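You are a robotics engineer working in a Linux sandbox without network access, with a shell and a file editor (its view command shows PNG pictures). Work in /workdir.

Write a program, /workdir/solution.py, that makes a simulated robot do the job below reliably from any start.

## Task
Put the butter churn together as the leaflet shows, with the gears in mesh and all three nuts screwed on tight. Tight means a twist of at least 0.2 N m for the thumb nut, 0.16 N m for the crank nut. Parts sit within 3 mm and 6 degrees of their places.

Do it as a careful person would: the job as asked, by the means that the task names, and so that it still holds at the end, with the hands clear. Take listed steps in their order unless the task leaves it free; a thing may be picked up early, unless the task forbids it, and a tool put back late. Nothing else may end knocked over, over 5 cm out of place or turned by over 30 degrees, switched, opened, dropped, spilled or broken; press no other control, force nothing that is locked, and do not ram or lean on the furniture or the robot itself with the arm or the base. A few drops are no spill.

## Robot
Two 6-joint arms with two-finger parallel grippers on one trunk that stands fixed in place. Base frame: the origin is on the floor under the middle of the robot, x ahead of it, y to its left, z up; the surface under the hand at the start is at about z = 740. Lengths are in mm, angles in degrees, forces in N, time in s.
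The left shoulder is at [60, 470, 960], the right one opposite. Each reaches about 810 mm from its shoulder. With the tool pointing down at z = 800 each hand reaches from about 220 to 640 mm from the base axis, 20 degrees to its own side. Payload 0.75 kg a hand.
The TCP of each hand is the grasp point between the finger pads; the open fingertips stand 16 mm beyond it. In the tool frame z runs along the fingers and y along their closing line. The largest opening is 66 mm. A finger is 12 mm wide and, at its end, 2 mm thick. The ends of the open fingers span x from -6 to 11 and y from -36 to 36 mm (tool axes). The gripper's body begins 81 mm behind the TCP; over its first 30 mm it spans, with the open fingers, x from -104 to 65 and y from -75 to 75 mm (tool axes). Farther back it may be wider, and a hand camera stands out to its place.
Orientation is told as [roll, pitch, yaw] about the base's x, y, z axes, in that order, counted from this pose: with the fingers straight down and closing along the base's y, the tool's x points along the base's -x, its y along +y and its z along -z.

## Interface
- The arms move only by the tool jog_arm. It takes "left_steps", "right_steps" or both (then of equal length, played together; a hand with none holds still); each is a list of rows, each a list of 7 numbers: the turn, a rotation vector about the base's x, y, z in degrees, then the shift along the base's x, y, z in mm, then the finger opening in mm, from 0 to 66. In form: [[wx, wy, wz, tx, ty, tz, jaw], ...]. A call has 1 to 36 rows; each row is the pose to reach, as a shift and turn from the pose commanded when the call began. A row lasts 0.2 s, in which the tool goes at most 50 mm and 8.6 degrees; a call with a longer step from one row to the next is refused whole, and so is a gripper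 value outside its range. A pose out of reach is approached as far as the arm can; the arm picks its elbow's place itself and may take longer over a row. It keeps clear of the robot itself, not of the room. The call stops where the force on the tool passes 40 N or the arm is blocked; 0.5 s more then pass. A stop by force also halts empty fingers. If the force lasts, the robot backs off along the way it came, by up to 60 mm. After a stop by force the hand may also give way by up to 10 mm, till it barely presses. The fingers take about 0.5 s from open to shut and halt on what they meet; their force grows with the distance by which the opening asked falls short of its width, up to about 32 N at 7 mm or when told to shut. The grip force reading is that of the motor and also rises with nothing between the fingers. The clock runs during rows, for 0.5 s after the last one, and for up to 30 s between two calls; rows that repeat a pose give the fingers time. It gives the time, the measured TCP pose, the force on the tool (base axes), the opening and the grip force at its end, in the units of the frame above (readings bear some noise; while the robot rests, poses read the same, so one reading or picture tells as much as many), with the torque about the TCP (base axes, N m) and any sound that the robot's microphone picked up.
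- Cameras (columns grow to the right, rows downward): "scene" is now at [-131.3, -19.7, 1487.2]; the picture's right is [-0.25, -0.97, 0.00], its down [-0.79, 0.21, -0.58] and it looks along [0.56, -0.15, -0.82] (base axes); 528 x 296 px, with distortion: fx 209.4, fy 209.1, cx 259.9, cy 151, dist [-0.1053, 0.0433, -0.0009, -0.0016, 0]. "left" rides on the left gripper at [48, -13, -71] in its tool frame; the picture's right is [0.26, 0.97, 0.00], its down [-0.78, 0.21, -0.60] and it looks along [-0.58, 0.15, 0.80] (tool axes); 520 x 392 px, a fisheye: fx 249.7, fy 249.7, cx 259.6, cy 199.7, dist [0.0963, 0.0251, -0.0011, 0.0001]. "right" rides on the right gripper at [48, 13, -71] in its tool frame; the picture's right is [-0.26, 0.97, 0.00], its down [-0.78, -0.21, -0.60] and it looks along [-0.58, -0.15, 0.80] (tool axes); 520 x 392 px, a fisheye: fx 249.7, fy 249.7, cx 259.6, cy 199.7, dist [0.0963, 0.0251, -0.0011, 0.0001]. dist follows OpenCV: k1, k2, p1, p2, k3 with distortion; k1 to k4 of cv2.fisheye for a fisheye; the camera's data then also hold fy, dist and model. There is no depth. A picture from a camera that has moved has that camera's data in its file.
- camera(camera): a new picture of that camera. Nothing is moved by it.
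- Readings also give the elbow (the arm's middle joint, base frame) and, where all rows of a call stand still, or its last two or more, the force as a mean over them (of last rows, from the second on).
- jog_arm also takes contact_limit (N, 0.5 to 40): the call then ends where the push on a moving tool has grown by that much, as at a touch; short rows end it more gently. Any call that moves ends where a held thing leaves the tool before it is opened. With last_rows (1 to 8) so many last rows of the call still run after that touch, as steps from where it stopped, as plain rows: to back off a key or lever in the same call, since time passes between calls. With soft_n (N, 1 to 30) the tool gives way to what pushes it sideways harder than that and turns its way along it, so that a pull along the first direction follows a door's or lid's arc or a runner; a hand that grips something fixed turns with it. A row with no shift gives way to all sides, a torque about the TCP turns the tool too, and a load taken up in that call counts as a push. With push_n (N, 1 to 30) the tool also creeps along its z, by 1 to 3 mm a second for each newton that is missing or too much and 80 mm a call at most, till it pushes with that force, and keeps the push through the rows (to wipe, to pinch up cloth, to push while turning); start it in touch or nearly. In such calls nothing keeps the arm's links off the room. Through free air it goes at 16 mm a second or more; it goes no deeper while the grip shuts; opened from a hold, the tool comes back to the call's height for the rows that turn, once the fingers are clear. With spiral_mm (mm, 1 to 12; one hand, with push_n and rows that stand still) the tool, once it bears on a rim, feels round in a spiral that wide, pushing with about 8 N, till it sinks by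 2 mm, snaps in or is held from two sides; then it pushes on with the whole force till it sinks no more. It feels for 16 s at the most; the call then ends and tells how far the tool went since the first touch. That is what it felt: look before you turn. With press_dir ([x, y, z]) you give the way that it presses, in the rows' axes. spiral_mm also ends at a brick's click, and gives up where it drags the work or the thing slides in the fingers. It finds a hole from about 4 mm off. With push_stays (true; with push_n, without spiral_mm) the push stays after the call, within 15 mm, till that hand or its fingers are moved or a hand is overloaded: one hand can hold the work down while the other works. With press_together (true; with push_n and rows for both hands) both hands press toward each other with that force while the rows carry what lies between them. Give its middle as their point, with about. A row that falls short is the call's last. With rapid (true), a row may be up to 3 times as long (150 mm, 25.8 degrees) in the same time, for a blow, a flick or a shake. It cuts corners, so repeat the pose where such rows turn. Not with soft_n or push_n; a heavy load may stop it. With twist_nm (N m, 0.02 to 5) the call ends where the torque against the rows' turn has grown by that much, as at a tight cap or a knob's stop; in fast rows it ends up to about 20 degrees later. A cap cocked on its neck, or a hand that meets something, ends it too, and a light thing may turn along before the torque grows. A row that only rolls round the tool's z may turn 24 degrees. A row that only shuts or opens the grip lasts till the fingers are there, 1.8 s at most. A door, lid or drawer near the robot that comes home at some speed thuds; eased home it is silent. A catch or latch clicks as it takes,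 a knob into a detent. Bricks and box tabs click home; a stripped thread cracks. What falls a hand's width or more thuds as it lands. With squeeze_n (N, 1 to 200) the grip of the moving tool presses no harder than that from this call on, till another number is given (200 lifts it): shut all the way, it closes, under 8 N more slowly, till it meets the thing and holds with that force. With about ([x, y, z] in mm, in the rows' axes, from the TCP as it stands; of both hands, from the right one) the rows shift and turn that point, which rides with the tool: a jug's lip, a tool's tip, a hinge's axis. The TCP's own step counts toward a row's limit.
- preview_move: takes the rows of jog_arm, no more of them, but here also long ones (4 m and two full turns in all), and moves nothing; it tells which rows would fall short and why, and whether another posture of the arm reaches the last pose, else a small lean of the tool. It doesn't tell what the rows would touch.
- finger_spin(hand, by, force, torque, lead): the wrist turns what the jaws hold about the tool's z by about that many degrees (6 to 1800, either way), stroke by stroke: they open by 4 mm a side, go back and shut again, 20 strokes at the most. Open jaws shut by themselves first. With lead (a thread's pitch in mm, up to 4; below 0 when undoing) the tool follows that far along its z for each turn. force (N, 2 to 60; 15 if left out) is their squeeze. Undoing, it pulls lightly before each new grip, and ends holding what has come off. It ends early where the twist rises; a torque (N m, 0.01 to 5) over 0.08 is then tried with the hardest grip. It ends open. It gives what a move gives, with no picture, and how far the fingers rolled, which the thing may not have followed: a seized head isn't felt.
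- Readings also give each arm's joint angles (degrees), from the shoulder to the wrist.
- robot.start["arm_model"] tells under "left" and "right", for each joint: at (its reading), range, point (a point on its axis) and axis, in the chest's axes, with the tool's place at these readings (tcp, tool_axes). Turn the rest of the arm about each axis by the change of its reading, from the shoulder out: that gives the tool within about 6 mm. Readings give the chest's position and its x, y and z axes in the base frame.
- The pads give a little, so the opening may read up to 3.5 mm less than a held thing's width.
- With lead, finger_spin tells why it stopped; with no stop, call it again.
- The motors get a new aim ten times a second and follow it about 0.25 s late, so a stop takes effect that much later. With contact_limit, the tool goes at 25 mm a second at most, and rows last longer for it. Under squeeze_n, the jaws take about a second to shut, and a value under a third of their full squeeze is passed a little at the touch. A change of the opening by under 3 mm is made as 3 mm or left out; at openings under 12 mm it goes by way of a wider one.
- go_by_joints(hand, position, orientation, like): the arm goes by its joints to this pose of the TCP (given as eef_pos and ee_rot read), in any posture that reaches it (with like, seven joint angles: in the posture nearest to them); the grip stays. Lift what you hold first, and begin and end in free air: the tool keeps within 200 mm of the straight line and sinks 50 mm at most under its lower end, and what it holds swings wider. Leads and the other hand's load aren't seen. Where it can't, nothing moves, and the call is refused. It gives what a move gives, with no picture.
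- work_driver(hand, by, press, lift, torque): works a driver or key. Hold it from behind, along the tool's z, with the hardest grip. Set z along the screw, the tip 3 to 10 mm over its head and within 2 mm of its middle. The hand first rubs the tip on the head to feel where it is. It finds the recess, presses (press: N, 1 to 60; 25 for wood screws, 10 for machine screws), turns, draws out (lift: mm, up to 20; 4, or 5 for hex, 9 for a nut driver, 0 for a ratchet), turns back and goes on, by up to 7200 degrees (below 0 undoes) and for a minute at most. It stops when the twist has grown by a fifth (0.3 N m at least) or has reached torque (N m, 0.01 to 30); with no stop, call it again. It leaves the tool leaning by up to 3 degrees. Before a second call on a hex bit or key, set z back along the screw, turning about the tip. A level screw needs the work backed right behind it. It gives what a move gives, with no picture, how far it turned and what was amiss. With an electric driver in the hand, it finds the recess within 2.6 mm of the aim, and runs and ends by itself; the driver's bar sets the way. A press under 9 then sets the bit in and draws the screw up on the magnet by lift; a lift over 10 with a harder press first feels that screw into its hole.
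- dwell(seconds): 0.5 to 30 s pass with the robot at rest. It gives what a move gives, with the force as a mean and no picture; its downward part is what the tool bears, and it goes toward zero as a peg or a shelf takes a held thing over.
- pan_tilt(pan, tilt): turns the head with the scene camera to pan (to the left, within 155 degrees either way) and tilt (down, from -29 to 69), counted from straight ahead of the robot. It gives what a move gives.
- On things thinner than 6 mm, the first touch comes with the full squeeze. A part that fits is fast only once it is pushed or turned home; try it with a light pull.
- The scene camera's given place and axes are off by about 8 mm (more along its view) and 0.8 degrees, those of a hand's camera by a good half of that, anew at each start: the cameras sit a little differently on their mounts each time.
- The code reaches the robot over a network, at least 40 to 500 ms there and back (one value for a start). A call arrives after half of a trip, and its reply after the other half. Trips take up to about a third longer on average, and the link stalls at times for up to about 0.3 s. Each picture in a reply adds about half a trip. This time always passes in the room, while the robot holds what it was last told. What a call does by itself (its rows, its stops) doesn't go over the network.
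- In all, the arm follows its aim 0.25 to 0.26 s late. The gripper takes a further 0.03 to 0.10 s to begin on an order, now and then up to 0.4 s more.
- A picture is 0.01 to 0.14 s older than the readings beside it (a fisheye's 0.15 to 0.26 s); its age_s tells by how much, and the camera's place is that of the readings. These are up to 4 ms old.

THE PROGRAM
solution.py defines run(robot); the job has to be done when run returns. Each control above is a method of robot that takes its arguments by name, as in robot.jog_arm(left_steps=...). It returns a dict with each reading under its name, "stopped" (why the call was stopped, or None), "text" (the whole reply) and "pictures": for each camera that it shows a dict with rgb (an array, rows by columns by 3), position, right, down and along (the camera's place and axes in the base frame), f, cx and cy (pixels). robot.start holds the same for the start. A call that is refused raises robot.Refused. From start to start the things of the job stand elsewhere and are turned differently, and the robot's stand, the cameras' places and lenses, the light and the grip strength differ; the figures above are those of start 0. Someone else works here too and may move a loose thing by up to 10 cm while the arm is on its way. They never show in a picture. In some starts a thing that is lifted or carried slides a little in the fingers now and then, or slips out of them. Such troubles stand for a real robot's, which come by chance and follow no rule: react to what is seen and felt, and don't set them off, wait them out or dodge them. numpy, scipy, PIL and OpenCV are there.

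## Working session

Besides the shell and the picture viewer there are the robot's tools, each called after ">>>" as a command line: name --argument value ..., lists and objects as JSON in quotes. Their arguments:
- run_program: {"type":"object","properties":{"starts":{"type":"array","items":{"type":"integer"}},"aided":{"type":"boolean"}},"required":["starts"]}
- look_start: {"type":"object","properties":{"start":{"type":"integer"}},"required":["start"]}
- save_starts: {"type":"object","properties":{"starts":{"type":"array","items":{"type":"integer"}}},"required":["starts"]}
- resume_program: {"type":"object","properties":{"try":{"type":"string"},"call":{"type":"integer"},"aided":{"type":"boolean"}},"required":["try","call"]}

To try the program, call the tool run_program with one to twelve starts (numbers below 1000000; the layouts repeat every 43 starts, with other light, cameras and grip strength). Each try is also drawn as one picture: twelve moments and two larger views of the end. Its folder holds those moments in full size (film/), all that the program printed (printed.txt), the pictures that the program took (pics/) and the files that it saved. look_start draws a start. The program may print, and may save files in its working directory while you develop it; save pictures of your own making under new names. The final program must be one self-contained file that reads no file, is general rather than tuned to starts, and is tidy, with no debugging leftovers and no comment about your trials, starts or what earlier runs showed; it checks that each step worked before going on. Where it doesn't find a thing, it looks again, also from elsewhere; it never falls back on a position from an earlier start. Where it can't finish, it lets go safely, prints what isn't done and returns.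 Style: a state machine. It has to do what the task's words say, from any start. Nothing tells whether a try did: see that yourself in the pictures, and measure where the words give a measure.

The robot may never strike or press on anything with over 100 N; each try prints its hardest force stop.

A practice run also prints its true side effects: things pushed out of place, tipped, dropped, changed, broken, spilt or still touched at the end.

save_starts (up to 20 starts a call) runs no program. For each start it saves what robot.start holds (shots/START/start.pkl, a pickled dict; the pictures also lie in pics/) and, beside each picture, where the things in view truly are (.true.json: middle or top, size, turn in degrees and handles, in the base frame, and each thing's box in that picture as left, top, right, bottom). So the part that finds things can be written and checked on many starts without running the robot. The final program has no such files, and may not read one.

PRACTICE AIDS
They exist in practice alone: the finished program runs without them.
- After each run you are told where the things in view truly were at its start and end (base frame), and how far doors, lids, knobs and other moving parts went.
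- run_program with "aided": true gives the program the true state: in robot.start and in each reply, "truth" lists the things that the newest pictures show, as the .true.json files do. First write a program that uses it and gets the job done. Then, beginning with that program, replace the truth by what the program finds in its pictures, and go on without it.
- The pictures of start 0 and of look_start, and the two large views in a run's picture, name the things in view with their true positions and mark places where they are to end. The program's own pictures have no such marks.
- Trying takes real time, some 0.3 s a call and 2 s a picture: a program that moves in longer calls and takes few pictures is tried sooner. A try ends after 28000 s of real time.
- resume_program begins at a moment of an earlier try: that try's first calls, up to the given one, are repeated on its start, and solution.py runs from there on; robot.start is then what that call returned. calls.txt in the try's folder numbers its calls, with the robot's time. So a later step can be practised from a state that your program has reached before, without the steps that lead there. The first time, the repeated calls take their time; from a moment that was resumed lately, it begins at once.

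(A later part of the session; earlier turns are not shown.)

```bash
cd /workdir; cat src/p7_job.py
```

```text
# ---------------------------------------------------------------- the job

PATIENCE = 6
FRAME_VIEWS = [(317, 0, 0, 5.0), (283, 30, 0, 2.0), (254, 5, 55, 1.5), (254, 5, -55, 1.5)]
SURVEYS = [[(300, 160, 20), (540, 160, -20), (500, 280, -40), (380, 340, -40)],
           [(460, 40, 0), (300, 220, 40), (560, 430, 40), (300, 460, 0)]]


class Job:
    """The state machine: each state is a method that gives the next one."""

    def __init__(self, robot):
        self.robot, self.bench = robot, Bench()
        self.hands = {side: Hand(robot, side, self.bench) for side in ('left', 'right')}
        self.hand, self.part = None, None
        self.sightings, self.marks = [], []
        self.surveys, self.setbacks = 0, Counter()

    def run(self):
        state = self.start
        while state is not None:
            try:
                state = state()
            except (Trouble, self.robot.Refused) as trouble:
                print(f'{state.__name__}: {trouble}')
                self.setbacks[self.part] += 1
                if state == self.give_up:
                    state = self.let_go
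                elif state == self.let_go:
                    state = self.report
                else:
                    state = self.recover if self.setbacks[self.part] <= PATIENCE else self.give_up

    def park(self, but=None):
        for hand in self.hands.values():
            if hand.side != but:
                hand.park()

    def use(self, side):
        """Makes one hand the working one, with the other out of its way."""
        self.park(but=side)
        self.hand = self.hands[side]
        return self.hand

    def drawn_in(self):
        frame = self.bench.frame
        return apart(frame.pose, self.bench.lane()[-1]) < 25 or any(part.local is not None for part in self.bench.parts)

    def frame_from_above(self):
        """The frame's pose as the head's camera shows it."""
        frame = self.bench.frame
        for pan, tilt in ((0, 48), (25, 55), (-25, 55)):
            self.robot.pan_tilt(pan=pan, tilt=tilt)
            picture = Picture(self.robot.camera(camera='scene')['pictures']['scene'])
            picture.camera = picture.told
            spots = self.bench.table_spots(picture, 7.0, 1200)
            spots = spots[np.abs(spots[:, 1] - 12 * pan) < 300]
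            for merit, T in sweep(picture, frame.shape, green, spots, [upright(0, 0, TABLE, yaw) for yaw in frame.yaws], 1):
                if merit > 0.45:
                    return T
        raise Trouble('the frame is not to be seen')

    def study_frame(self, hand, sightings, marks):
        """Looks at the frame from several sides, and after each picture works out the arms' errors anew."""
        frame, count = self.bench.frame, 0
        for distance, lean, roll, _ in FRAME_VIEWS:
            picture = hand.view(apply(frame.pose, (0, 0, 50)), distance, lean, roll, gauge=True)
            doubt = FRAME_VIEWS[count][3]
            fit = self.bench.measure(picture, frame, frame.pose, spread(8, 8, 0.3, 0.2, 0.2, 5),
                                     spread(*[3 * doubt] * 3, *[doubt] * 3), twins=not sightings)
            if fit.support > 0.5:
                count += 1
                sightings.append((hand, picture.joints, fit, len(marks) - 1))
                marks[-1][2] = yaw_of(fit.seen)
                marks[:] = calibrate(list(self.hands.values()), sightings, marks)
                self.bench.move_churn(upright(*marks[-1][:2], TABLE, marks[-1][2]))
        return count

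    def move_together(self, goals):
        count = int(max(apart(hand.pose, goal) for hand, goal in goals.items()) / 10) + 2
        aims = {hand: [hand.aim(*row) for row in zip(*hand.course([hand.pose, goal], eased(count)))] for hand, goal in goals.items()}
        reply = self.robot.jog_arm(**{hand.side + '_steps': hand.rows_for(rows) for hand, rows in aims.items()})
        for hand, rows in aims.items():
            hand.account(reply, rows[-1])
        if reply['stopped']:
            raise Trouble(f'the frame does not come along: {reply["stopped"]}')

    def behold(self, part, height=0.0):
        """Makes sure by sight that a part is on the churn, so high above its seat."""
        hand, bench = self.use(part.side), self.bench
        for roll in (None, 40, -40):
            picture = hand.snap() if roll is None else hand.view(apply(part.pose, part.shape.heart), 170, roll=roll)
            hand.see_churn(picture, part.seat.guide)
            fit = bench.measure(picture, part, raised(part.pose, height), spread(2, 2, 3, 1.5, 1.5, 3))
            error = apply(inv(bench.frame.pose), fit.seen[:3, 3]) - part.place
            if fit.good and norm(error[:2]) < 5 and abs(error[2] - height) < 4:
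                return bench.mount(part, fit.seen)
        part.local, part.pose, part.sure = None, fit.seen, fit.good
        raise Trouble(f'the {part.name} does not sit in its place')

    # -- states

    def start(self):
        self.park()
        return self.choose

    def choose(self):
        bench = self.bench
        self.part = next((part for part in bench.parts if not part.done), None)
        if self.part is None:
            return self.finish
        if not bench.frame.sure:
            return self.locate
        if not self.surveys or self.part.pose is None:
            return self.survey
        if not self.drawn_in():
            lane = bench.lane()
            self.part = next((part for part in bench.loose() if part.pose is not None and bench.hinders(part, part.pose, lane)), None)
            return self.draw_in if self.part is None else self.find
        if self.part.local is not None:
            return self.resume if self.part.thread else self.inspect
        return self.aim

    def locate(self):
        """Finds the frame, and by it the arms' own errors."""
        self.park()
        first = self.frame_from_above()
        self.bench.move_churn(first)
        sightings, marks = list(self.sightings), [*self.marks, np.r_[first[:2, 3], yaw_of(first)]]
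        counts = []
        for hand in self.hands.values():
            counts.append(self.study_frame(hand, sightings, marks))
            hand.park()
        if min(counts) < 2 or apart(self.frame_from_above(), first) > 15:
            calibrate(list(self.hands.values()), self.sightings, self.marks)
            raise Trouble('the frame was not seen in one place throughout')
        self.sightings, self.marks = sightings, marks
        self.bench.frame.sure, self.bench.middle = True, marks[0][1]
        return self.choose

    def survey(self):
        """Looks over the whole table for the loose parts and the trays, with the hands turned differently each time."""
        loose, twist = self.bench.loose(), (0, 25, -25)[self.surveys % 3]
        for part in loose:
            part.sure = False
        pictures, things = [], [*self.bench.trays, *loose]
        for places, perhaps_upset, least in zip(SURVEYS, ((), loose), (1.0, 0.85)):
            for hand in self.hands.values():
                self.use(hand.side)
                pictures += [hand.view((x, self.bench.middle + hand.sign * y, TABLE), 330, roll=hand.sign * roll + twist)
                             for x, y, roll in places]
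            self.bench.discover(pictures, things, perhaps_upset, least)
            if all(thing.sure for thing in things):
                break
        self.surveys += 1
        for part in loose:
            part.pose = part.pose if part.sure else None
        if self.part.pose is None:
            raise Trouble(f'the {self.part.name} is not to be seen')
        return self.choose

    def draw_in(self):
        """Slides the frame by its posts to where both hands reach it from above. Toed in, the hands stay clear of each other."""
        frame, lane = self.bench.frame, self.bench.lane()
        posts = sorted((POST, POST * (1, -1)), key=lambda post: -apply(frame.pose, (*post, 0))[1])
        for hand, post in zip(self.hands.values(), posts):
            yaws = [-hand.sign * toe_in - yaw_of(frame.pose) for toe_in in (32, 40)]
            grasp = hand.best_grasp(frame, Grip(post, 88, POST_TOP, 46, 11.0, 26, yaws))
            if grasp.tool is None:
                raise Trouble(f'the {hand.side} hand cannot reach the frame')
            hand.reach_for(grasp)
        frame.sure = False
        for hand in self.hands.values():
            hand.clasp('post', 11.0)
        holds = {hand: inv(upright(*frame.pose[:2, 3], TABLE, yaw_of(frame.pose))) @ hand.pose for hand in self.hands.values()}
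        for T in lane:
            self.move_together({hand: shifted(T, (-6, 0, 0)) @ hold for hand, hold in holds.items()})
            self.bench.move_churn(T)
        for hand in self.hands.values():
            hand.grip(46)
        for hand in self.hands.values():
            hand.release(46)
        return self.choose

    def aim(self):
        """Sees, with an empty hand, just how the things sit that the next part has to fit."""
        bench, part, seat = self.bench, self.part, self.part.seat
        hand = self.use(part.side)
        picture = hand.view(apply(bench.frame.pose, (*part.place[:2], STUD_TOP)), 140)
        if not hand.see_churn(picture, 'frame') and not hand.see_churn(picture, seat.guide):
            bench.frame.sure = False
            raise Trouble('the churn is not where it was')
        for name in dict.fromkeys([seat.guide, seat.on] + ['small gear'] * (part.name == 'large gear')):
            if name != 'frame':
                bench.remount(picture, bench.named[name], seat.guide)
        if part.thread and seat.on == 'bridge':
            bench.find_stud(picture, part)
        return self.find

    def find(self):
        """Looks at the part and its neighbours from above, and round about if it is gone."""
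        part = self.part
        hand = self.use(part.side)
        place = apply(part.pose, part.shape.heart)
        for distance, roll in ((250, 0), (330, 50), (330, -50)):
            self.bench.review(hand.view(place, distance, roll=roll), part)
            if part.sure:
                return self.pick
        part.pose = None
        raise Trouble(f'the {part.name} is gone from its place')

    def pick(self):
        part = self.part
        for side in sorted(self.hands, key=lambda side: side != part.side):
            grasp = self.hands[side].best_grasp(part, part.best_grip)
            if grasp.tool is not None:
                part.misses.append((part.pose, part.pose @ grasp.tool))
                self.use(side).pick_up(grasp)
                part.misses.pop()
                return self.put_on if self.drawn_in() else self.set_aside
        part.misses.append((part.pose, part.pose))
        raise Trouble(f'no hand can take the {part.name} where it is')

    def set_aside(self):
        """Puts the part down where it is in nobody's way and easy to take."""
        self.hand.set_down(self.hand.free_spot(self.hands[self.part.side], self.bench.lane()))
        return self.choose

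    def put_on(self):
        hand, part = self.hand, self.part
        seat = hand.best_seat() if hand.side == part.side else None
        if seat is None:
            self.setbacks[part] += 0.5
            return self.set_aside
        hand.hover(seat)
        if part.thread:
            hand.start_thread(seat)
            return self.screw
        hand.lower(seat)
        hand.release(part.grip.opening - 2)
        self.bench.mount(part, part.pose)
        return self.inspect

    def resume(self):
        """Brings the fingers back around a nut that is on its stud."""
        hand, nut = self.use(self.part.side), self.part
        if not hand.see_churn(hand.view(apply(nut.pose, nut.shape.heart), 140), nut.seat.guide):
            self.bench.frame.sure = False
            raise Trouble('the churn is not where it was')
        self.behold(nut, nut.still_to_go)
        hand.jaw = nut.grip.opening - 4
        hand.go(hand.around(nut, 30))
        hand.travel(hand.around(nut, 3), 10)
        return self.screw

    def screw(self):
        self.hand.tighten(self.part)
        return self.inspect

    def inspect(self):
        """Checks that the part sits in its place."""
        self.behold(self.part)
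        self.part.done = True
        return self.choose

    def recover(self):
        """Gets both hands into free air after a setback."""
        for hand in self.hands.values():
            hand.sure = False
            if hand.dropped:
                part, hand.cargo = hand.cargo, None
                part.pose, part.held, part.sure = upright(*apply(hand.pose, part.held[:3, 3])[:2], TABLE), None, False
            if hand.cargo is None and hand.jaw == 0:
                hand.release(min(hand.opening + 20, OPEN))
            clear = hand.cleared(raised(hand.pose, 10))
            hand.slide(clear)
        if self.hand is not None and self.hand.cargo is not None:
            return self.put_on if self.bench.frame.sure and self.drawn_in() and self.setbacks[self.part] % 2 else self.set_aside
        return self.choose

    def give_up(self):
        if self.hand is not None and self.hand.cargo is not None and not self.hand.dropped:
            self.hand.slide(self.hand.cleared(self.hand.pose))
            self.set_aside()
        return self.let_go

    def let_go(self):
        for hand in self.hands.values():
            if hand.jaw == 0:
                hand.release(min(hand.opening + 20, OPEN))
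        return self.finish()

    def finish(self):
        self.park()
        return self.report

    def report(self):
        missing = [part.name for part in self.bench.parts if not part.done]
        print('Not in place: ' + ', '.join(missing) + '.' if missing else 'The churn is put together.')


def run(robot):
    Job(robot).run()
```

```bash
cd /workdir; cat src/p5_bench.py
```

```text
# ---------------------------------------------------------------- the table and what stands on it

NEAR_SIDE, FAR_SIDE, HALF_WIDTH = 180.0, 720.0, 560.0
SIGHT, CLOSE_SIGHT = 520.0, 340.0
STANDS = [(295, -55), (280, -45), (265, -35), (250, -30)]
RESTING = spread(9, 9, 2.5, 0.3, 0.3, 6)
KNOWN = spread(2.5, 2.5, 1.2, 0.3, 0.3, 2)
STEADY = spread(1.5, 1.5, 0.8, 0.2, 0.2, 0.4)
FOUND = spread(3, 3, 3, 0.3, 0.3, 10)
END_DOUBT = spread(1.4, 1.4, 0.4, 0.05, 0.05, 6)
VIEW_DOUBT = spread(1.2, 1.2, 1.2, 0.3, 0.3, 0.3)


def tilting(thing):
    return spread(4, 4, 4, 8, 8, 0, about=thing.shape.heart)


def levelled(T):
    """The pose stood straight on its foot or on its head, unless it is askew."""
    over = pose(axes=DOWN if headlong(T) else None)
    return T if askew(T) else upright(*T[:3, 3], yaw_of(T @ over)) @ over


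class Bench:
    """All that is known of the frame, the parts and the trays. The table's middle is where the frame stood at first."""

    def __init__(self):
        self.frame = Thing('frame', frame_shape(), green, 0.42, 1.0, range(-90, 90, 15), twins=(180,))
        self.frame.local = np.eye(4)
        self.trays = [Thing('tray', tray_shape(*size), white, 0.65, 1.9, range(0, 180, 6)) for size in ((245, 270, 14), (118, 355, 20))]
        self.parts = churn_parts()
        self.paddle_end = Thing('paddle end', paddle_end_shape(), grey, 0.45, 1.5, range(0, 90, 15))
        self.stud_end = Thing('stud end', stud_end_shape(), grey, 0.55, 1.5)
        self.named = {thing.name: thing for thing in (self.frame, *self.parts)}
        self.middle = 0.0

    def loose(self):
        return [part for part in self.parts if part.local is None and part.held is None]

    def known(self):
        return [thing for thing in (self.frame, *self.trays, *self.parts) if thing.pose is not None]

    def floor(self, place):
        """The height of the table at a place, or of the tray there."""
        hollows = [tray.shape.solids[0].hole.distance(apply(inv(tray.pose), [(*place, TABLE)])) for tray in self.trays if tray.sure]
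        return TABLE + TRAY_FLOOR * any(depth < 0 for depth in hollows)

    def rested(self, thing, T):
        """The pose stood straight on that floor, unless it is askew or on top of something else."""
        foot = T[2, 3] - thing.shape.height * headlong(T)
        return raised(levelled(T), 0 if askew(T) or foot > TABLE + 25 else self.floor(T[:2, 3]) - foot)

    def gap(self, points, margins=0.0, without=None):
        """How much room these points have, beyond their margins, from all that stands about."""
        gap, margins = 30.0, np.broadcast_to(margins, len(points))
        for thing in self.known():
            if thing is not without and thing.held is None:
                local = apply(inv(thing.pose), points)
                near = (np.hypot(local[:, 0], local[:, 1]) < thing.rough.radius + 40) & (local[:, 2] < thing.rough.height + 40)
                if near.any():
                    gap = min(gap, float((thing.rough.distance(local[near]) - margins[near]).min()))
        return gap

    def could_rest(self, part, T):
        """Whether a part can stay so: on its foot, on its side, on its head, or leaning on something."""
        points = apply(T, part.skin)
        if fallen(T):
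            stable = any(abs(tilt_of(T) - rest) < 14 for rest in part.rests)
        else:
            stable = not askew(T) or self.gap(points, without=part) < 10
        return stable and points[:, 2].min() > TABLE - 9

    # -- the churn

    def move_churn(self, T):
        for thing in (self.frame, *self.parts):
            if thing.local is not None:
                thing.pose = T @ thing.local

    def mount(self, part, T):
        """Notes that a part sits on the churn, by where its top is."""
        local = inv(self.frame.pose) @ T
        part.local = upright(*apply(local, (0, 0, part.shape.height))[:2], part.place[2], yaw_of(local))
        part.pose, part.sure = self.frame.pose @ part.local, True

    def seats(self, part):
        """The poses in the frame in which a part fits onto what it goes on."""
        on = self.named[part.seat.on]
        place, yaw = apply(on.local, part.place - on.place), yaw_of(on.local)
        if part.name == 'large gear':
            pinion = self.named['small gear'].local
            line = bearing(pinion[:3, 3] - place)
            yaw = line - wrap(yaw_of(pinion) - line, 30) * 12 / 30
        return [upright(*place, yaw + more) for more in range(0, 360, part.seat.period or 10)]

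    def lane(self):
        """The frame's way to a stand where both hands reach it from above: first nearer, then sideways."""
        start = upright(*self.frame.pose[:2, 3], TABLE, yaw_of(self.frame.pose))
        for x, y in STANDS:
            corners = [start, shifted(start, (x - start[0, 3], 0, 0)), upright(x, y, TABLE, 180 * round(yaw_of(start) / 180))]
            lane = [between(A, B, share) for A, B in zip(corners, corners[1:])
                    for share in np.linspace(0, 1, int(apart(A, B) / 70) + 2)[1:]]
            if not any(self.swept(tray, tray.pose, lane[-2:]) for tray in self.trays if tray.sure):
                break
        return lane

    def swept(self, thing, T, lane):
        points = apply(T, thing.rough.points) * (1, 1, 0) + (0, 0, TABLE + 5)
        return any(self.frame.shape.solids[0].distance(apply(inv(U), points)).min() < 12 for U in lane)

    def hinders(self, part, T, lane, margin=0.0):
        """Whether a part would be in the frame's way, or too near its posts to be picked up."""
        posts = apply(lane[-1], [(POST[0], side * POST[1], 0) for side in (1, -1)])
        on_table = apply(T, part.skin)[:, 2].min() < TABLE + 3
        return np.linalg.norm((posts - T[:3, 3])[:, :2], axis=1).min() < 105 + margin or on_table and self.swept(part, T, lane)

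    # -- seeing

    def table_spots(self, picture, step, sight=SIGHT):
        """A grid over the part of the table that a picture shows."""
        spots = np.mgrid[NEAR_SIDE:FAR_SIDE:step, -HALF_WIDTH:HALF_WIDTH:step].reshape(2, -1).T + (0, self.middle)
        seen = apply(inv(picture.camera), np.c_[spots, np.full(len(spots), TABLE + 15)])
        return spots[picture.shows(picture.project(seen)) & (np.linalg.norm(seen, axis=1) < sight) & (seen[:, 2] > 0)]

    @staticmethod
    def shown(picture, thing, T, sight=SIGHT + 60):
        """The share of a thing that a picture would show."""
        points = apply(inv(picture.camera) @ T, thing.rough.points)
        return float((picture.shows(picture.project(points)) & (np.linalg.norm(points, axis=1) < sight)).mean())

    def measure(self, picture, thing, expected, doubt, camera=VIEW_DOUBT, twins=False):
        """Fits a thing near where it is expected.

        The fit tells where it was 'seen', what 'share' of it showed, its 'score' and whether it is 'good'.
        """
        view = inv(picture.camera)
        screens = [(other.rough, view @ other.pose) for other in self.known()
                   if other is not thing and other.sure and apart(other.pose, expected) < 150]

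        def belief(T):
            lever = carry_over(inv(T))
            return T, doubt + lever @ camera @ lever.T

        def match(T):
            points, directions, sides = sketch(picture, thing.shape, T, screens, 900)
            pixels, normals = picture.normals(apply(T, points)[None], directions[None] @ T[:3, :3].T)
            return float(likeness(picture, pixels, normals, sides, thing.colour, 1).sum() / max(picture.shows(pixels).sum(), 1))

        prior, least = belief(view @ expected), thing.least * (0.75 if fallen(expected) else 1)
        fit = Fit(picture, thing.shape, hunt(picture, thing.shape, thing.colour, *prior, screens)[0], *prior, screens)
        if abs(fit.support - least) < 0.15:
            fit = max(fit, Fit(picture, thing.shape, prior[0], *prior, screens), key=lambda fit: fit.merit)
        if twins and thing.twins and fit.count:
            twist = max((upright(0, 0, 0, yaw) for yaw in (0, *thing.twins)), key=lambda twist: match(fit.pose @ twist))
            fit = Fit(picture, thing.shape, fit.pose @ twist, *belief(prior[0] @ twist), screens)
        fit.seen, fit.good = picture.camera @ fit.pose, fit.support >= least and fit.count >= 25
        fit.score = fit.support + match(fit.pose) if fit.good else 0.0
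        fit.share = fit.count / np.clip(len(outline(picture, thing.shape, fit.pose, whole=True)[0]), 1, 900)
        return fit

    def measure_loose(self, picture, thing, expected, doubt):
        """Fits a thing that stands, leans or lies: upright if that is nearly as good, and the better way round."""
        fit = self.measure(picture, thing, levelled(expected), doubt + tilting(thing) * askew(expected))
        if askew(fit.seen) and not fallen(fit.seen):
            level = self.measure(picture, thing, self.rested(thing, upright(*fit.seen[:3, 3], yaw_of(fit.seen))), FOUND)
            fit = level if level.score > 0.9 * min(fit.score, thing.telling) else fit
        sideways = fallen(fit.seen) and askew(fit.seen)
        if fit.count and (sideways and fit.good or thing.squat):
            swapped = self.rested(thing, thing.swapped(fit.seen))
            other = self.measure(picture, thing, swapped, tilting(thing) / 25 if sideways else FOUND)
            chance, habit = 0.1 if sideways else 0.3, 1.2 if headlong(expected) else 1.0
            if other.count * (other.support - chance) > habit * fit.count * (fit.support - chance):
                fit, other.score = other, max(fit.score, other.score)
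        return fit

    def remount(self, picture, part, guide):
        """Sees just how a part sits on the churn. Of the paddle only the end shows, once the bridge is on."""
        if part.name != 'paddle':
            fit = self.measure(picture, part, part.pose, spread(1.5, 1.5, 1, 0.3, 0.3, 3), twins=True)
        elif self.named['bridge'].done:
            fit = self.measure(picture, self.paddle_end, part.pose, END_DOUBT, VIEW_DOUBT / 100)
        else:
            fit = self.measure(picture, part, part.pose, spread(1.5, 1.5, 1, 1.5, 1.5, 12))
        if fit.good:
            self.mount(part, fit.seen)
            if part.name == guide:
                self.move_churn(fit.seen @ inv(part.local))

    def find_stud(self, picture, nut):
        """Moves a thumb nut's place from the middle of the bridge's eye to where the stud is."""
        bridge = self.named['bridge']
        fit = self.measure(picture, self.stud_end, self.frame.pose @ self.seats(nut)[0], END_DOUBT, VIEW_DOUBT / 100)
        if fit.good:
            nut.place[:2] = (apply(inv(bridge.pose), fit.seen[:3, 3]) + bridge.place)[:2]

    def review(self, picture, wanted):
        """Checks the places of the loose parts that a picture shows from near by, and seeks those that are gone."""
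        checked = [part for part in self.loose() if part.pose is not None
                   and (part is wanted or self.shown(picture, part, part.pose, CLOSE_SIGHT) > 0.8)]
        fits = [self.measure_loose(picture, part, part.pose, RESTING) for part in checked]
        finds = [(fit.score / part.telling, part, fit.seen) for part, fit in zip(checked, fits)]
        for part in checked:
            part.sure = False
        self.believe(finds, 1.0)
        self.discover([picture], checked, [wanted])
        self.believe(finds, 0.45)

    def candidates(self, picture, thing, shape, lies, near=None):
        """Poses at which a picture may show a thing."""
        spots = self.table_spots(picture, 7.0 if thing in self.trays else 3.5)
        if near is not None:
            spots = spots[np.linalg.norm(spots - near[:2, 3], axis=1) < 130]
        poses = [T for _, T in sweep(picture, shape, thing.colour, spots, [upright(0, 0, TABLE + 3) @ lie for lie in lies])]
        return [T for T in poses if self.shown(picture, thing, T) > (0.5 if thing in self.trays else 0.7) and not self.taken(thing, T)]

    def standing(self, picture, thing, doubt=FOUND, near=None):
        """Fits of a thing at the places where it may stand."""
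        lies = [upright(0, 0, 0, yaw) for yaw in thing.yaws]
        return [self.measure(picture, thing, T, doubt) for T in self.candidates(picture, thing, thing.rough, lies, near)]

    def upset(self, picture, part):
        """Fits of a part at the places where it may lean on something or has toppled."""
        poses = [fit.seen for fit in self.standing(picture, part, FOUND + tilting(part), part.pose)
                 if fit.good and askew(fit.seen) and not fallen(fit.seen)]
        if part.rests:
            lies = [part.lying(tilt, yaw) for tilt in part.rests for yaw in range(0, 360 if tilt < 180 else 30, 15)]
            poses += self.candidates(picture, part, part.shape, lies, part.pose)
        fits = [self.measure_loose(picture, part, T, FOUND) for T in poses]
        return [fit for fit in fits if fit.support > part.least + 0.1 and self.could_rest(part, fit.seen)]

    @staticmethod
    def search(pictures, things, fits):
        """The trust, thing and pose of each fit that the pictures give for things whose places are not known."""
        finds = []
        for picture in pictures:
            finds += [(fit.score / thing.telling * min(fit.share / 0.7, 1) * (1.1 if fallen(fit.seen) else 1), thing, fit.seen)
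                      for thing in things if not thing.sure for fit in fits(picture, thing)]
            picture.maps.clear()
        return finds

    def discover(self, pictures, things, perhaps_upset=(), least=1.0):
        """Looks all over the pictures for things: first the trays, then what clearly stands upright, then the rest."""
        finds = self.search(pictures, things, self.standing)
        self.believe([find for find in finds if find[1] in self.trays], 1.0)
        finds = [find for find in finds if find[1] not in self.trays]
        self.believe(finds, 1.12)
        self.believe(finds + self.search(pictures, perhaps_upset, self.upset), least)

    def believe(self, finds, least):
        """Notes the finds that deserve more trust than the least, the best first; a place that misled before counts less."""
        finds = [(trust * 0.8 ** len(thing.missed_at(T)), thing, T) for trust, thing, T in finds]
        for trust, thing, T in sorted(finds, key=lambda find: -find[0]):
            if trust > least and not thing.sure and not self.taken(thing, T):
                self.note(thing, T)

    def taken(self, thing, T):
        return any(other.sure for other in self.overlapping(thing, T))

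    def overlapping(self, thing, T):
        def within(a, A, b, B):
            return b.rough.distance(apply(inv(B) @ A, [(0, 0, 6), a.rough.heart])).min() < 6
        if thing in self.trays:
            return [tray for tray in self.trays if tray is not thing and tray.sure and apart(tray.pose, T) < 170]
        return [other for other in self.known() if other is not thing and other not in self.trays and T[2, 3] < TABLE + 60
                and (within(thing, T, other, other.pose) or within(other, other.pose, thing, T))]

    def note(self, thing, T):
        for other in self.overlapping(thing, T):
            if other.local is None:
                other.pose = None
        thing.pose, thing.sure = upright(*T[:2, 3], TABLE, yaw_of(T)) if thing in self.trays else self.rested(thing, T), True
```

```bash
cd /workdir; cat src/p2_parts.py
```

```text
# ---------------------------------------------------------------- the churn's parts
# Each part has its origin under its bore. The frame's front faces its -x.

TABLE = 740.0
TRAY_FLOOR = 6.0
PLATE = 10.2
POST = np.array([22.1, 64.3])
POST_TOP, STUD_TOP = 133.0, 148.5
BRIDGE = 7.7
PIN = np.array([-42.7, 0.0])
PIN_TOP = 43.9


def frame_shape():
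    solids = [prism(rounded(139.7, 176, 20.3) + (0.66, 0), 0, PLATE, smooth=True, tag='plate'),
              cylinder(55, PLATE, 15.6, hole=cylinder(51.1, PLATE, 15.6), tag='ring')]
    for side in (1, -1):
        solids += [cylinder(6.2, PLATE, POST_TOP, POST * (1, side), tag='post'),
                   cylinder(3.9, POST_TOP, STUD_TOP, POST * (1, side), tag='stud')]
    return Shape(solids, 2.0, faint=('ring foot', 'ring hole foot', 'post foot'), bare=('stud',))


def jar_shape():
    return Shape([cylinder(50, 0.5, 100, tag='wall')], 2.5, clear=True, lines=[(50.3, height) for height in (30, 50, 70)])


def paddle_shape():
    solids = [cylinder(4.85, 0, 119.7, tag='shaft'), prism(square(7), 119.7, 140.3, tag='square'),
              cylinder(7.75, 16.8, 75, tag='wood')]
    for low, high in ((18.4, 41.9), (48.8, 70.3)):
        solids += [prism(bar(-end, end, 3.5), low, high, tag='blade') for end in 33.75 * np.eye(2)]
    return Shape(solids, bare=('shaft', 'square'))


def paddle_end_shape():
    return Shape([prism(square(7), 139.7, 140.3, tag='end')], 0.4)


def stud_end_shape():
    return Shape([cylinder(3.1, 7.5, 7.8, tag='end')], 0.4, faint=('end foot', 'end side'))


def lid_shape():
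    return Shape([cylinder(52, 8.6, 11.7, tag='disc'),
                  cylinder(11.9, 11.7, 28.2, hole=cylinder(5.45, 11.7, 28.2), tag='hub')])


def bridge_shape():
    solids = [cylinder(13.1, 0, BRIDGE, hole=cylinder(7.5, 0, BRIDGE), tag='hub'),
              cylinder(10.8, 0, BRIDGE, PIN, tag='boss'), prism(bar((-8, 0), PIN, 17.7), 0, BRIDGE, tag='arm'),
              cylinder(4.0, BRIDGE, 37.2, PIN, tag='pin'), cylinder(3.3, 37.2, PIN_TOP, PIN, tag='thread')]
    for eye in (POST, POST * (1, -1)):
        solids += [cylinder(11.9, 0, BRIDGE, eye, hole=cylinder(5.5, 0, BRIDGE, eye), tag='eye'),
                   prism(bar(8 * unit(eye), eye - 6 * unit(eye), 15.3), 0, BRIDGE, tag='arm')]
    return Shape(solids, bare=('pin', 'thread'))


def thumb_nut_shape():
    return Shape([cylinder(14.2, 5.4, 14.9, hole=cylinder(4.05, 5.4, 14.9), tag='knurl'),
                  cylinder(7.9, 0, 5.4, hole=cylinder(4.05, 0, 5.4), tag='collar')], 1.0)


def small_gear_shape():
    solids = [cylinder(9.64, 0, 16.8, hole=prism(square(7.2), 0, 16.8), tag='hub')]
    return Shape(solids + [prism(tooth(30 * k, 9.3, 13.85, 2.9, 0.6), 0, 8.9, tag='tooth') for k in range(12)], 1.0)


def large_gear_shape():
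    solids = [cylinder(27.95, 0, 8.5, tag='disc'), cylinder(12, 8.5, 20.7, tag='hub'),
              prism(square(14.1), 20.7, 26.4, hole=prism(square(8.8), 20.7, 26.4), tag='square'),
              prism(square(14.1), 26.4, 27.4, top=square(11), hole=prism(square(8.8), 26.4, 27.4), tag='bevel')]
    return Shape(solids + [prism(tooth(6 + 12 * k, 27.75, 31.9, 3.0, 0.6), 0, 8.5, tag='tooth') for k in range(30)])


def crank_shape():
    knob, weight = (46.1, 0), (-35.1, 0)
    return Shape([cylinder(15, 0, 5.5, hole=prism(square(14.9), 0, 5.5), tag='eye'),
                  prism(bar((9, 0), knob, 12.4), 0, 5.5, tag='arm'), prism(bar((-9, 0), weight, 12.4), 0, 5.5, tag='arm'),
                  cylinder(8.7, 5.5, 31.6, knob, top=9.2, tag='knob'), cylinder(13.8, 0, 11.6, weight, tag='weight'),
                  cylinder(13.8, 11.6, 13.6, weight, top=12.4, tag='cap')], bare=('eye', 'arm', 'weight', 'cap'))


def crank_nut_shape():
    return Shape([cylinder(13.1, 5, 14.3, tag='knurl'), cylinder(13.1, 14.3, 16.5, top=9, tag='dome'),
                  cylinder(8.4, 0, 5, hole=cylinder(3.4, 0, 5), tag='collar')], 1.0)


def tray_shape(length, width, height):
    """A tray's rim."""
    hollow = prism(rounded(length - 8, width - 8, 14), -50, height + 50, smooth=True)
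    return Shape([prism(rounded(length, width, 18), 0, height, hole=hollow, smooth=True, tag='rim')], 3.0,
                 faint=('rim foot', 'rim side'))


@functools.lru_cache(None)
def finger_shape(opening):
    """Both fingers in the tool's axes."""
    solids = []
    for side in (1, -1):
        def section(x0, x1, inner, outer):
            y0, y1 = sorted((side * (opening / 2 + inner), side * (opening / 2 + outer)))
            return np.array([[x1, y1], [x0, y1], [x0, y0], [x1, y0]])
        middle = section(-21.1, 19.1, 5.42, 25.75)
        solids += [prism(middle, -38, 16.2, top=section(-1.44, 8.48, 0.05, 1.76), smooth=True, tag='wedge'),
                   prism(section(-27.35, 26, 7.2, 34), -55, -38, top=middle, smooth=True, tag='root'),
                   prism(section(-36, 0, 6, 34), -81, -55, top=section(-27.35, 0, 7.2, 34), smooth=True, tag='root')]
    return Shape(solids, 1.0, faint=('wedge foot', 'root foot', 'root top', 'root side'))


@functools.lru_cache(None)
def hand_skin(opening):
    """Points all over the hand in the tool's axes, and the gap that each should keep from other things."""
    body = np.array([[65.0, 75], [-104, 75], [-104, -75], [65, -75]])
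    points = np.vstack([finger_shape(opening).skin(7), cylinder(17, -81, -60, (48, 0)).skin(15),
                        cylinder(45, -230, -111).skin(25)] + [prism(k * body, -111, -81).skin(20) for k in (1, 0.75, 0.5)])
    return points, np.clip(1.5 + 0.12 * (16 - points[:, 2]), 1.5, 11)


def green(r, g, b):
    return ((g - np.maximum(r, b)) / (g + 10) - 0.04) / 0.1


def red(r, g, b):
    return ((r - np.maximum(g, b)) / (r + 10) - 0.25) / 0.2


def brass(r, g, b):
    return ((np.minimum(r, g) - b) / (g + 10) - 0.2) / 0.2


def wood(r, g, b):
    return ((r - b) / (r + 10) - 0.15) / 0.15


def white(r, g, b):
    return (r / (b + 10) - 0.76) / 0.12


def grey(r, g, b):
    return np.minimum(1.6 - green(r, g, b), (np.minimum(r, b) - 35) / 25)


def black(r, g, b):
    most, least = np.maximum(np.maximum(r, g), b), np.minimum(np.minimum(r, g), b)
    return np.minimum((140 - most) / 50, (0.4 - (most - least) / (most + 20)) / 0.15)


def stack(*steps):
    """A plain stand-in for a round part, from the radius and top of each step."""
    feet = [0] + [top for _, top in steps]
    return Shape([cylinder(radius, foot, top, tag='step') for (radius, top), foot in zip(steps, feet)])


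def askew(T):
    return 6 < tilt_of(T) <= 160


def fallen(T):
    return tilt_of(T) > 42


def headlong(T):
    return tilt_of(T) > 160


class Thing:
    """Something on the table, how to tell it in a picture, and what is known of its place.

    least is the share of its edges that a picture must match where it is expected, and telling the score
    that it needs elsewhere; yaws are those to try in a search; twins are turns after which it looks nearly
    the same; rests are the tilts at which it can lie once it has toppled. Besides its pose it has a 'local' one in the frame
    while it is on the churn, and a 'held' one in the tool while it is carried.
    """

    def __init__(self, name, shape, colour, least, telling, yaws=(0,), rough=None, twins=(), rests=()):
        self.name, self.shape, self.colour, self.least, self.telling = name, shape, colour, least, telling
        self.yaws, self.rough, self.twins, self.rests = yaws, rough or shape, twins, rests
        self.round, self.squat = len(yaws) == 1 and not twins, 180 in rests
        self.pose, self.sure, self.misses = None, False, []
        self.local, self.held, self.place = None, None, np.zeros(3)

    def ground(self, T):
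        """The point under its widest part, level with its lowest."""
        return np.r_[apply(T, (0, 0, self.shape.waist))[:2], apply(T, self.shape.points)[:, 2].min()]

    def lying(self, tilt, yaw):
        """Its pose when it has toppled onto the origin."""
        T = upright(0, 0, 0, yaw) @ pose(axes=turn((0, tilt, 0))) @ upright(0, 0, 0, 45)
        return shifted(T, -self.ground(T))

    def swapped(self, T):
        """The pose with the ends swapped that looks most like this one."""
        U = pose(axes=turn(180 * (UP if abs(T[2, 2]) < 0.8 else T[:3, 1]))) @ T
        return shifted(U, self.ground(T) - self.ground(U))

    def missed_at(self, T):
        """The tool's poses in the grasps that failed while it seemed to lie like this."""
        return [tool for U, tool in self.misses if apart(T, U) < 20 and fallen(T) == fallen(U)]


# The fingertips close 'at' this place, 'tip' mm high where the part is 'top' mm high, and then read 'width'.
# 'yaws' is None where any will do; 'pinch' is the point of the tool that meets the part.
Grip = namedtuple('Grip', 'at tip top opening width lean yaws pinch', defaults=(0, None, (3, 0, 9)))
# A part meets what it goes 'on' at 'entry' mm above its place, and fits every 'period' degrees.
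# The hand steers by the 'guide'. A part with a 'door' comes in from that side instead of from above.
Seat = namedtuple('Seat', 'entry on guide period door', defaults=('frame', 'frame', None, None))
# A nut runs down in about 'turn' degrees, and is then tightened to 'twist'; 'needed' is the least that will do.
Thread = namedtuple('Thread', 'turn twist needed')
PITCH = 1.25


class Part(Thing):
    """A thing that goes to a place in the frame, with the hand that puts it there."""

    def __init__(self, *looks, side, grip, place, seat, thread=None, **more):
        super().__init__(*looks, **more)
        self.side, self.grip, self.place, self.seat, self.thread = side, grip, np.array(place, float), seat, thread
        self.grasped, self.score, self.turned, self.done = None, 0.0, 0.0, False
        self.skin = self.rough.skin(12)

    @property
    def leeway(self):
        """How far it can still slide down in the fingers."""
        pinched = apply(inv(self.grasped), self.grip.pinch)[2]
        return max(self.grip.top - pinched + 7, 1.0)

    @property
    def still_to_go(self):
        """How far a nut has yet to go down its thread."""
        return PITCH * max(self.thread.turn - self.turned, 0) / 360

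    @property
    def best_grip(self):
        """The grip for the way that it lies: a squat part that has toppled is taken by its widest step."""
        if not (self.squat and fallen(self.pose)):
            return self.grip
        return self.grip._replace(tip=self.shape.waist - 5.5, top=0, opening=44, width=2 * self.shape.radius - 2)

    def could_hang(self, held):
        """Whether it can have slid to this pose in the tool without falling out."""
        slide = apply(inv(held), self.grip.pinch) - apply(inv(self.grasped), self.grip.pinch)
        return norm(slide[:2]) < 7 and -7 < slide[2] < self.leeway + 2


def churn_parts():
    """The parts in the leaflet's order."""
    top, on_axis = POST_TOP + BRIDGE, (0, 0, 9)
    crank_yaws = [side + skew for side in (0, 180) for skew in (0, 15, -15, 30, -30)]
    thumb_nuts = [
        Part(name, thumb_nut_shape(), brass, 0.55, 1.9, rough=stack((14.2, 14.9)), rests=(90, 180),
             side='right', grip=Grip((0, 0), 4.5, 15, 44, 26.5, pinch=on_axis),
             place=(POST[0], side * POST[1], top), seat=Seat(7.4, 'bridge', 'bridge'), thread=Thread(2035, 0.3, 0.2))
        for name, side in (('first thumb nut', -1), ('second thumb nut', 1))]
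    return [
        Part('jar', jar_shape(), None, 0.42, 0.95,
             side='left', grip=Grip((0, -48.6), 71, 100, 26, 4.0, 20),
             place=(0, 0, 11.5), seat=Seat(5.0, door=(100, 0, 40))),
        Part('paddle', paddle_shape(), wood, 0.42, 1.15, range(0, 90, 15), rests=(105,),
             side='left', grip=Grip((0, 0), 103, 141, 36, 8.6, 20),
             place=(0, 0, 18), seat=Seat(10.0, 'jar')),
        Part('lid', lid_shape(), None, 0.55, 1.25,
             side='left', grip=Grip((0, 0), 15, 27, 44, 22.6, 10),
             place=(0, 0, 106), seat=Seat(51.0, 'paddle')),
        Part('bridge', bridge_shape(), green, 0.5, 1.4, range(0, 360, 10),
             side='right', grip=Grip((-24, 0), 0.6, 8, 36, 17.5, 10, (0, 180)),
             place=(0, 0, POST_TOP), seat=Seat(15.5, period=360)),
        *thumb_nuts,
        Part('small gear', small_gear_shape(), brass, 0.45, 0.82, rough=stack((12.5, 8.9), (9.6, 16.8)), twins=(30, 60),
             rests=(90, 118, 180), side='right', grip=Grip((0, 0), 11.3, 17, 36, 17.9),
             place=(0, 0, top), seat=Seat(18.3, 'paddle', 'bridge', 90)),
        Part('large gear', large_gear_shape(), red, 0.42, 0.85, rough=stack((30.5, 8.5), (12, 20.7), (8, 27.4)),
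             twins=range(12, 180, 12), side='right', grip=Grip((0, 0), 11.8, 21, 40, 23.4),
             place=(*PIN, top), seat=Seat(36.2, 'bridge', 'bridge', 12)),
        Part('crank', crank_shape(), wood, 0.4, 1.15, range(0, 360, 10),
             side='right', grip=Grip((0, 0), 0.7, 6, 46, 28.9, 0, crank_yaws),
             place=(*PIN, top + 21), seat=Seat(6.7, 'large gear', 'large gear', 90)),
        Part('crank nut', crank_nut_shape(), black, 0.55, 2.0, rests=(90, 47, 180),
             side='right', grip=Grip((0, 0), 7.5, 15, 40, 24.7, pinch=on_axis),
             place=(*PIN, POST_TOP + 37.2), seat=Seat(6.9, 'large gear', 'large gear'), thread=Thread(1920, 0.26, 0.16))]
```

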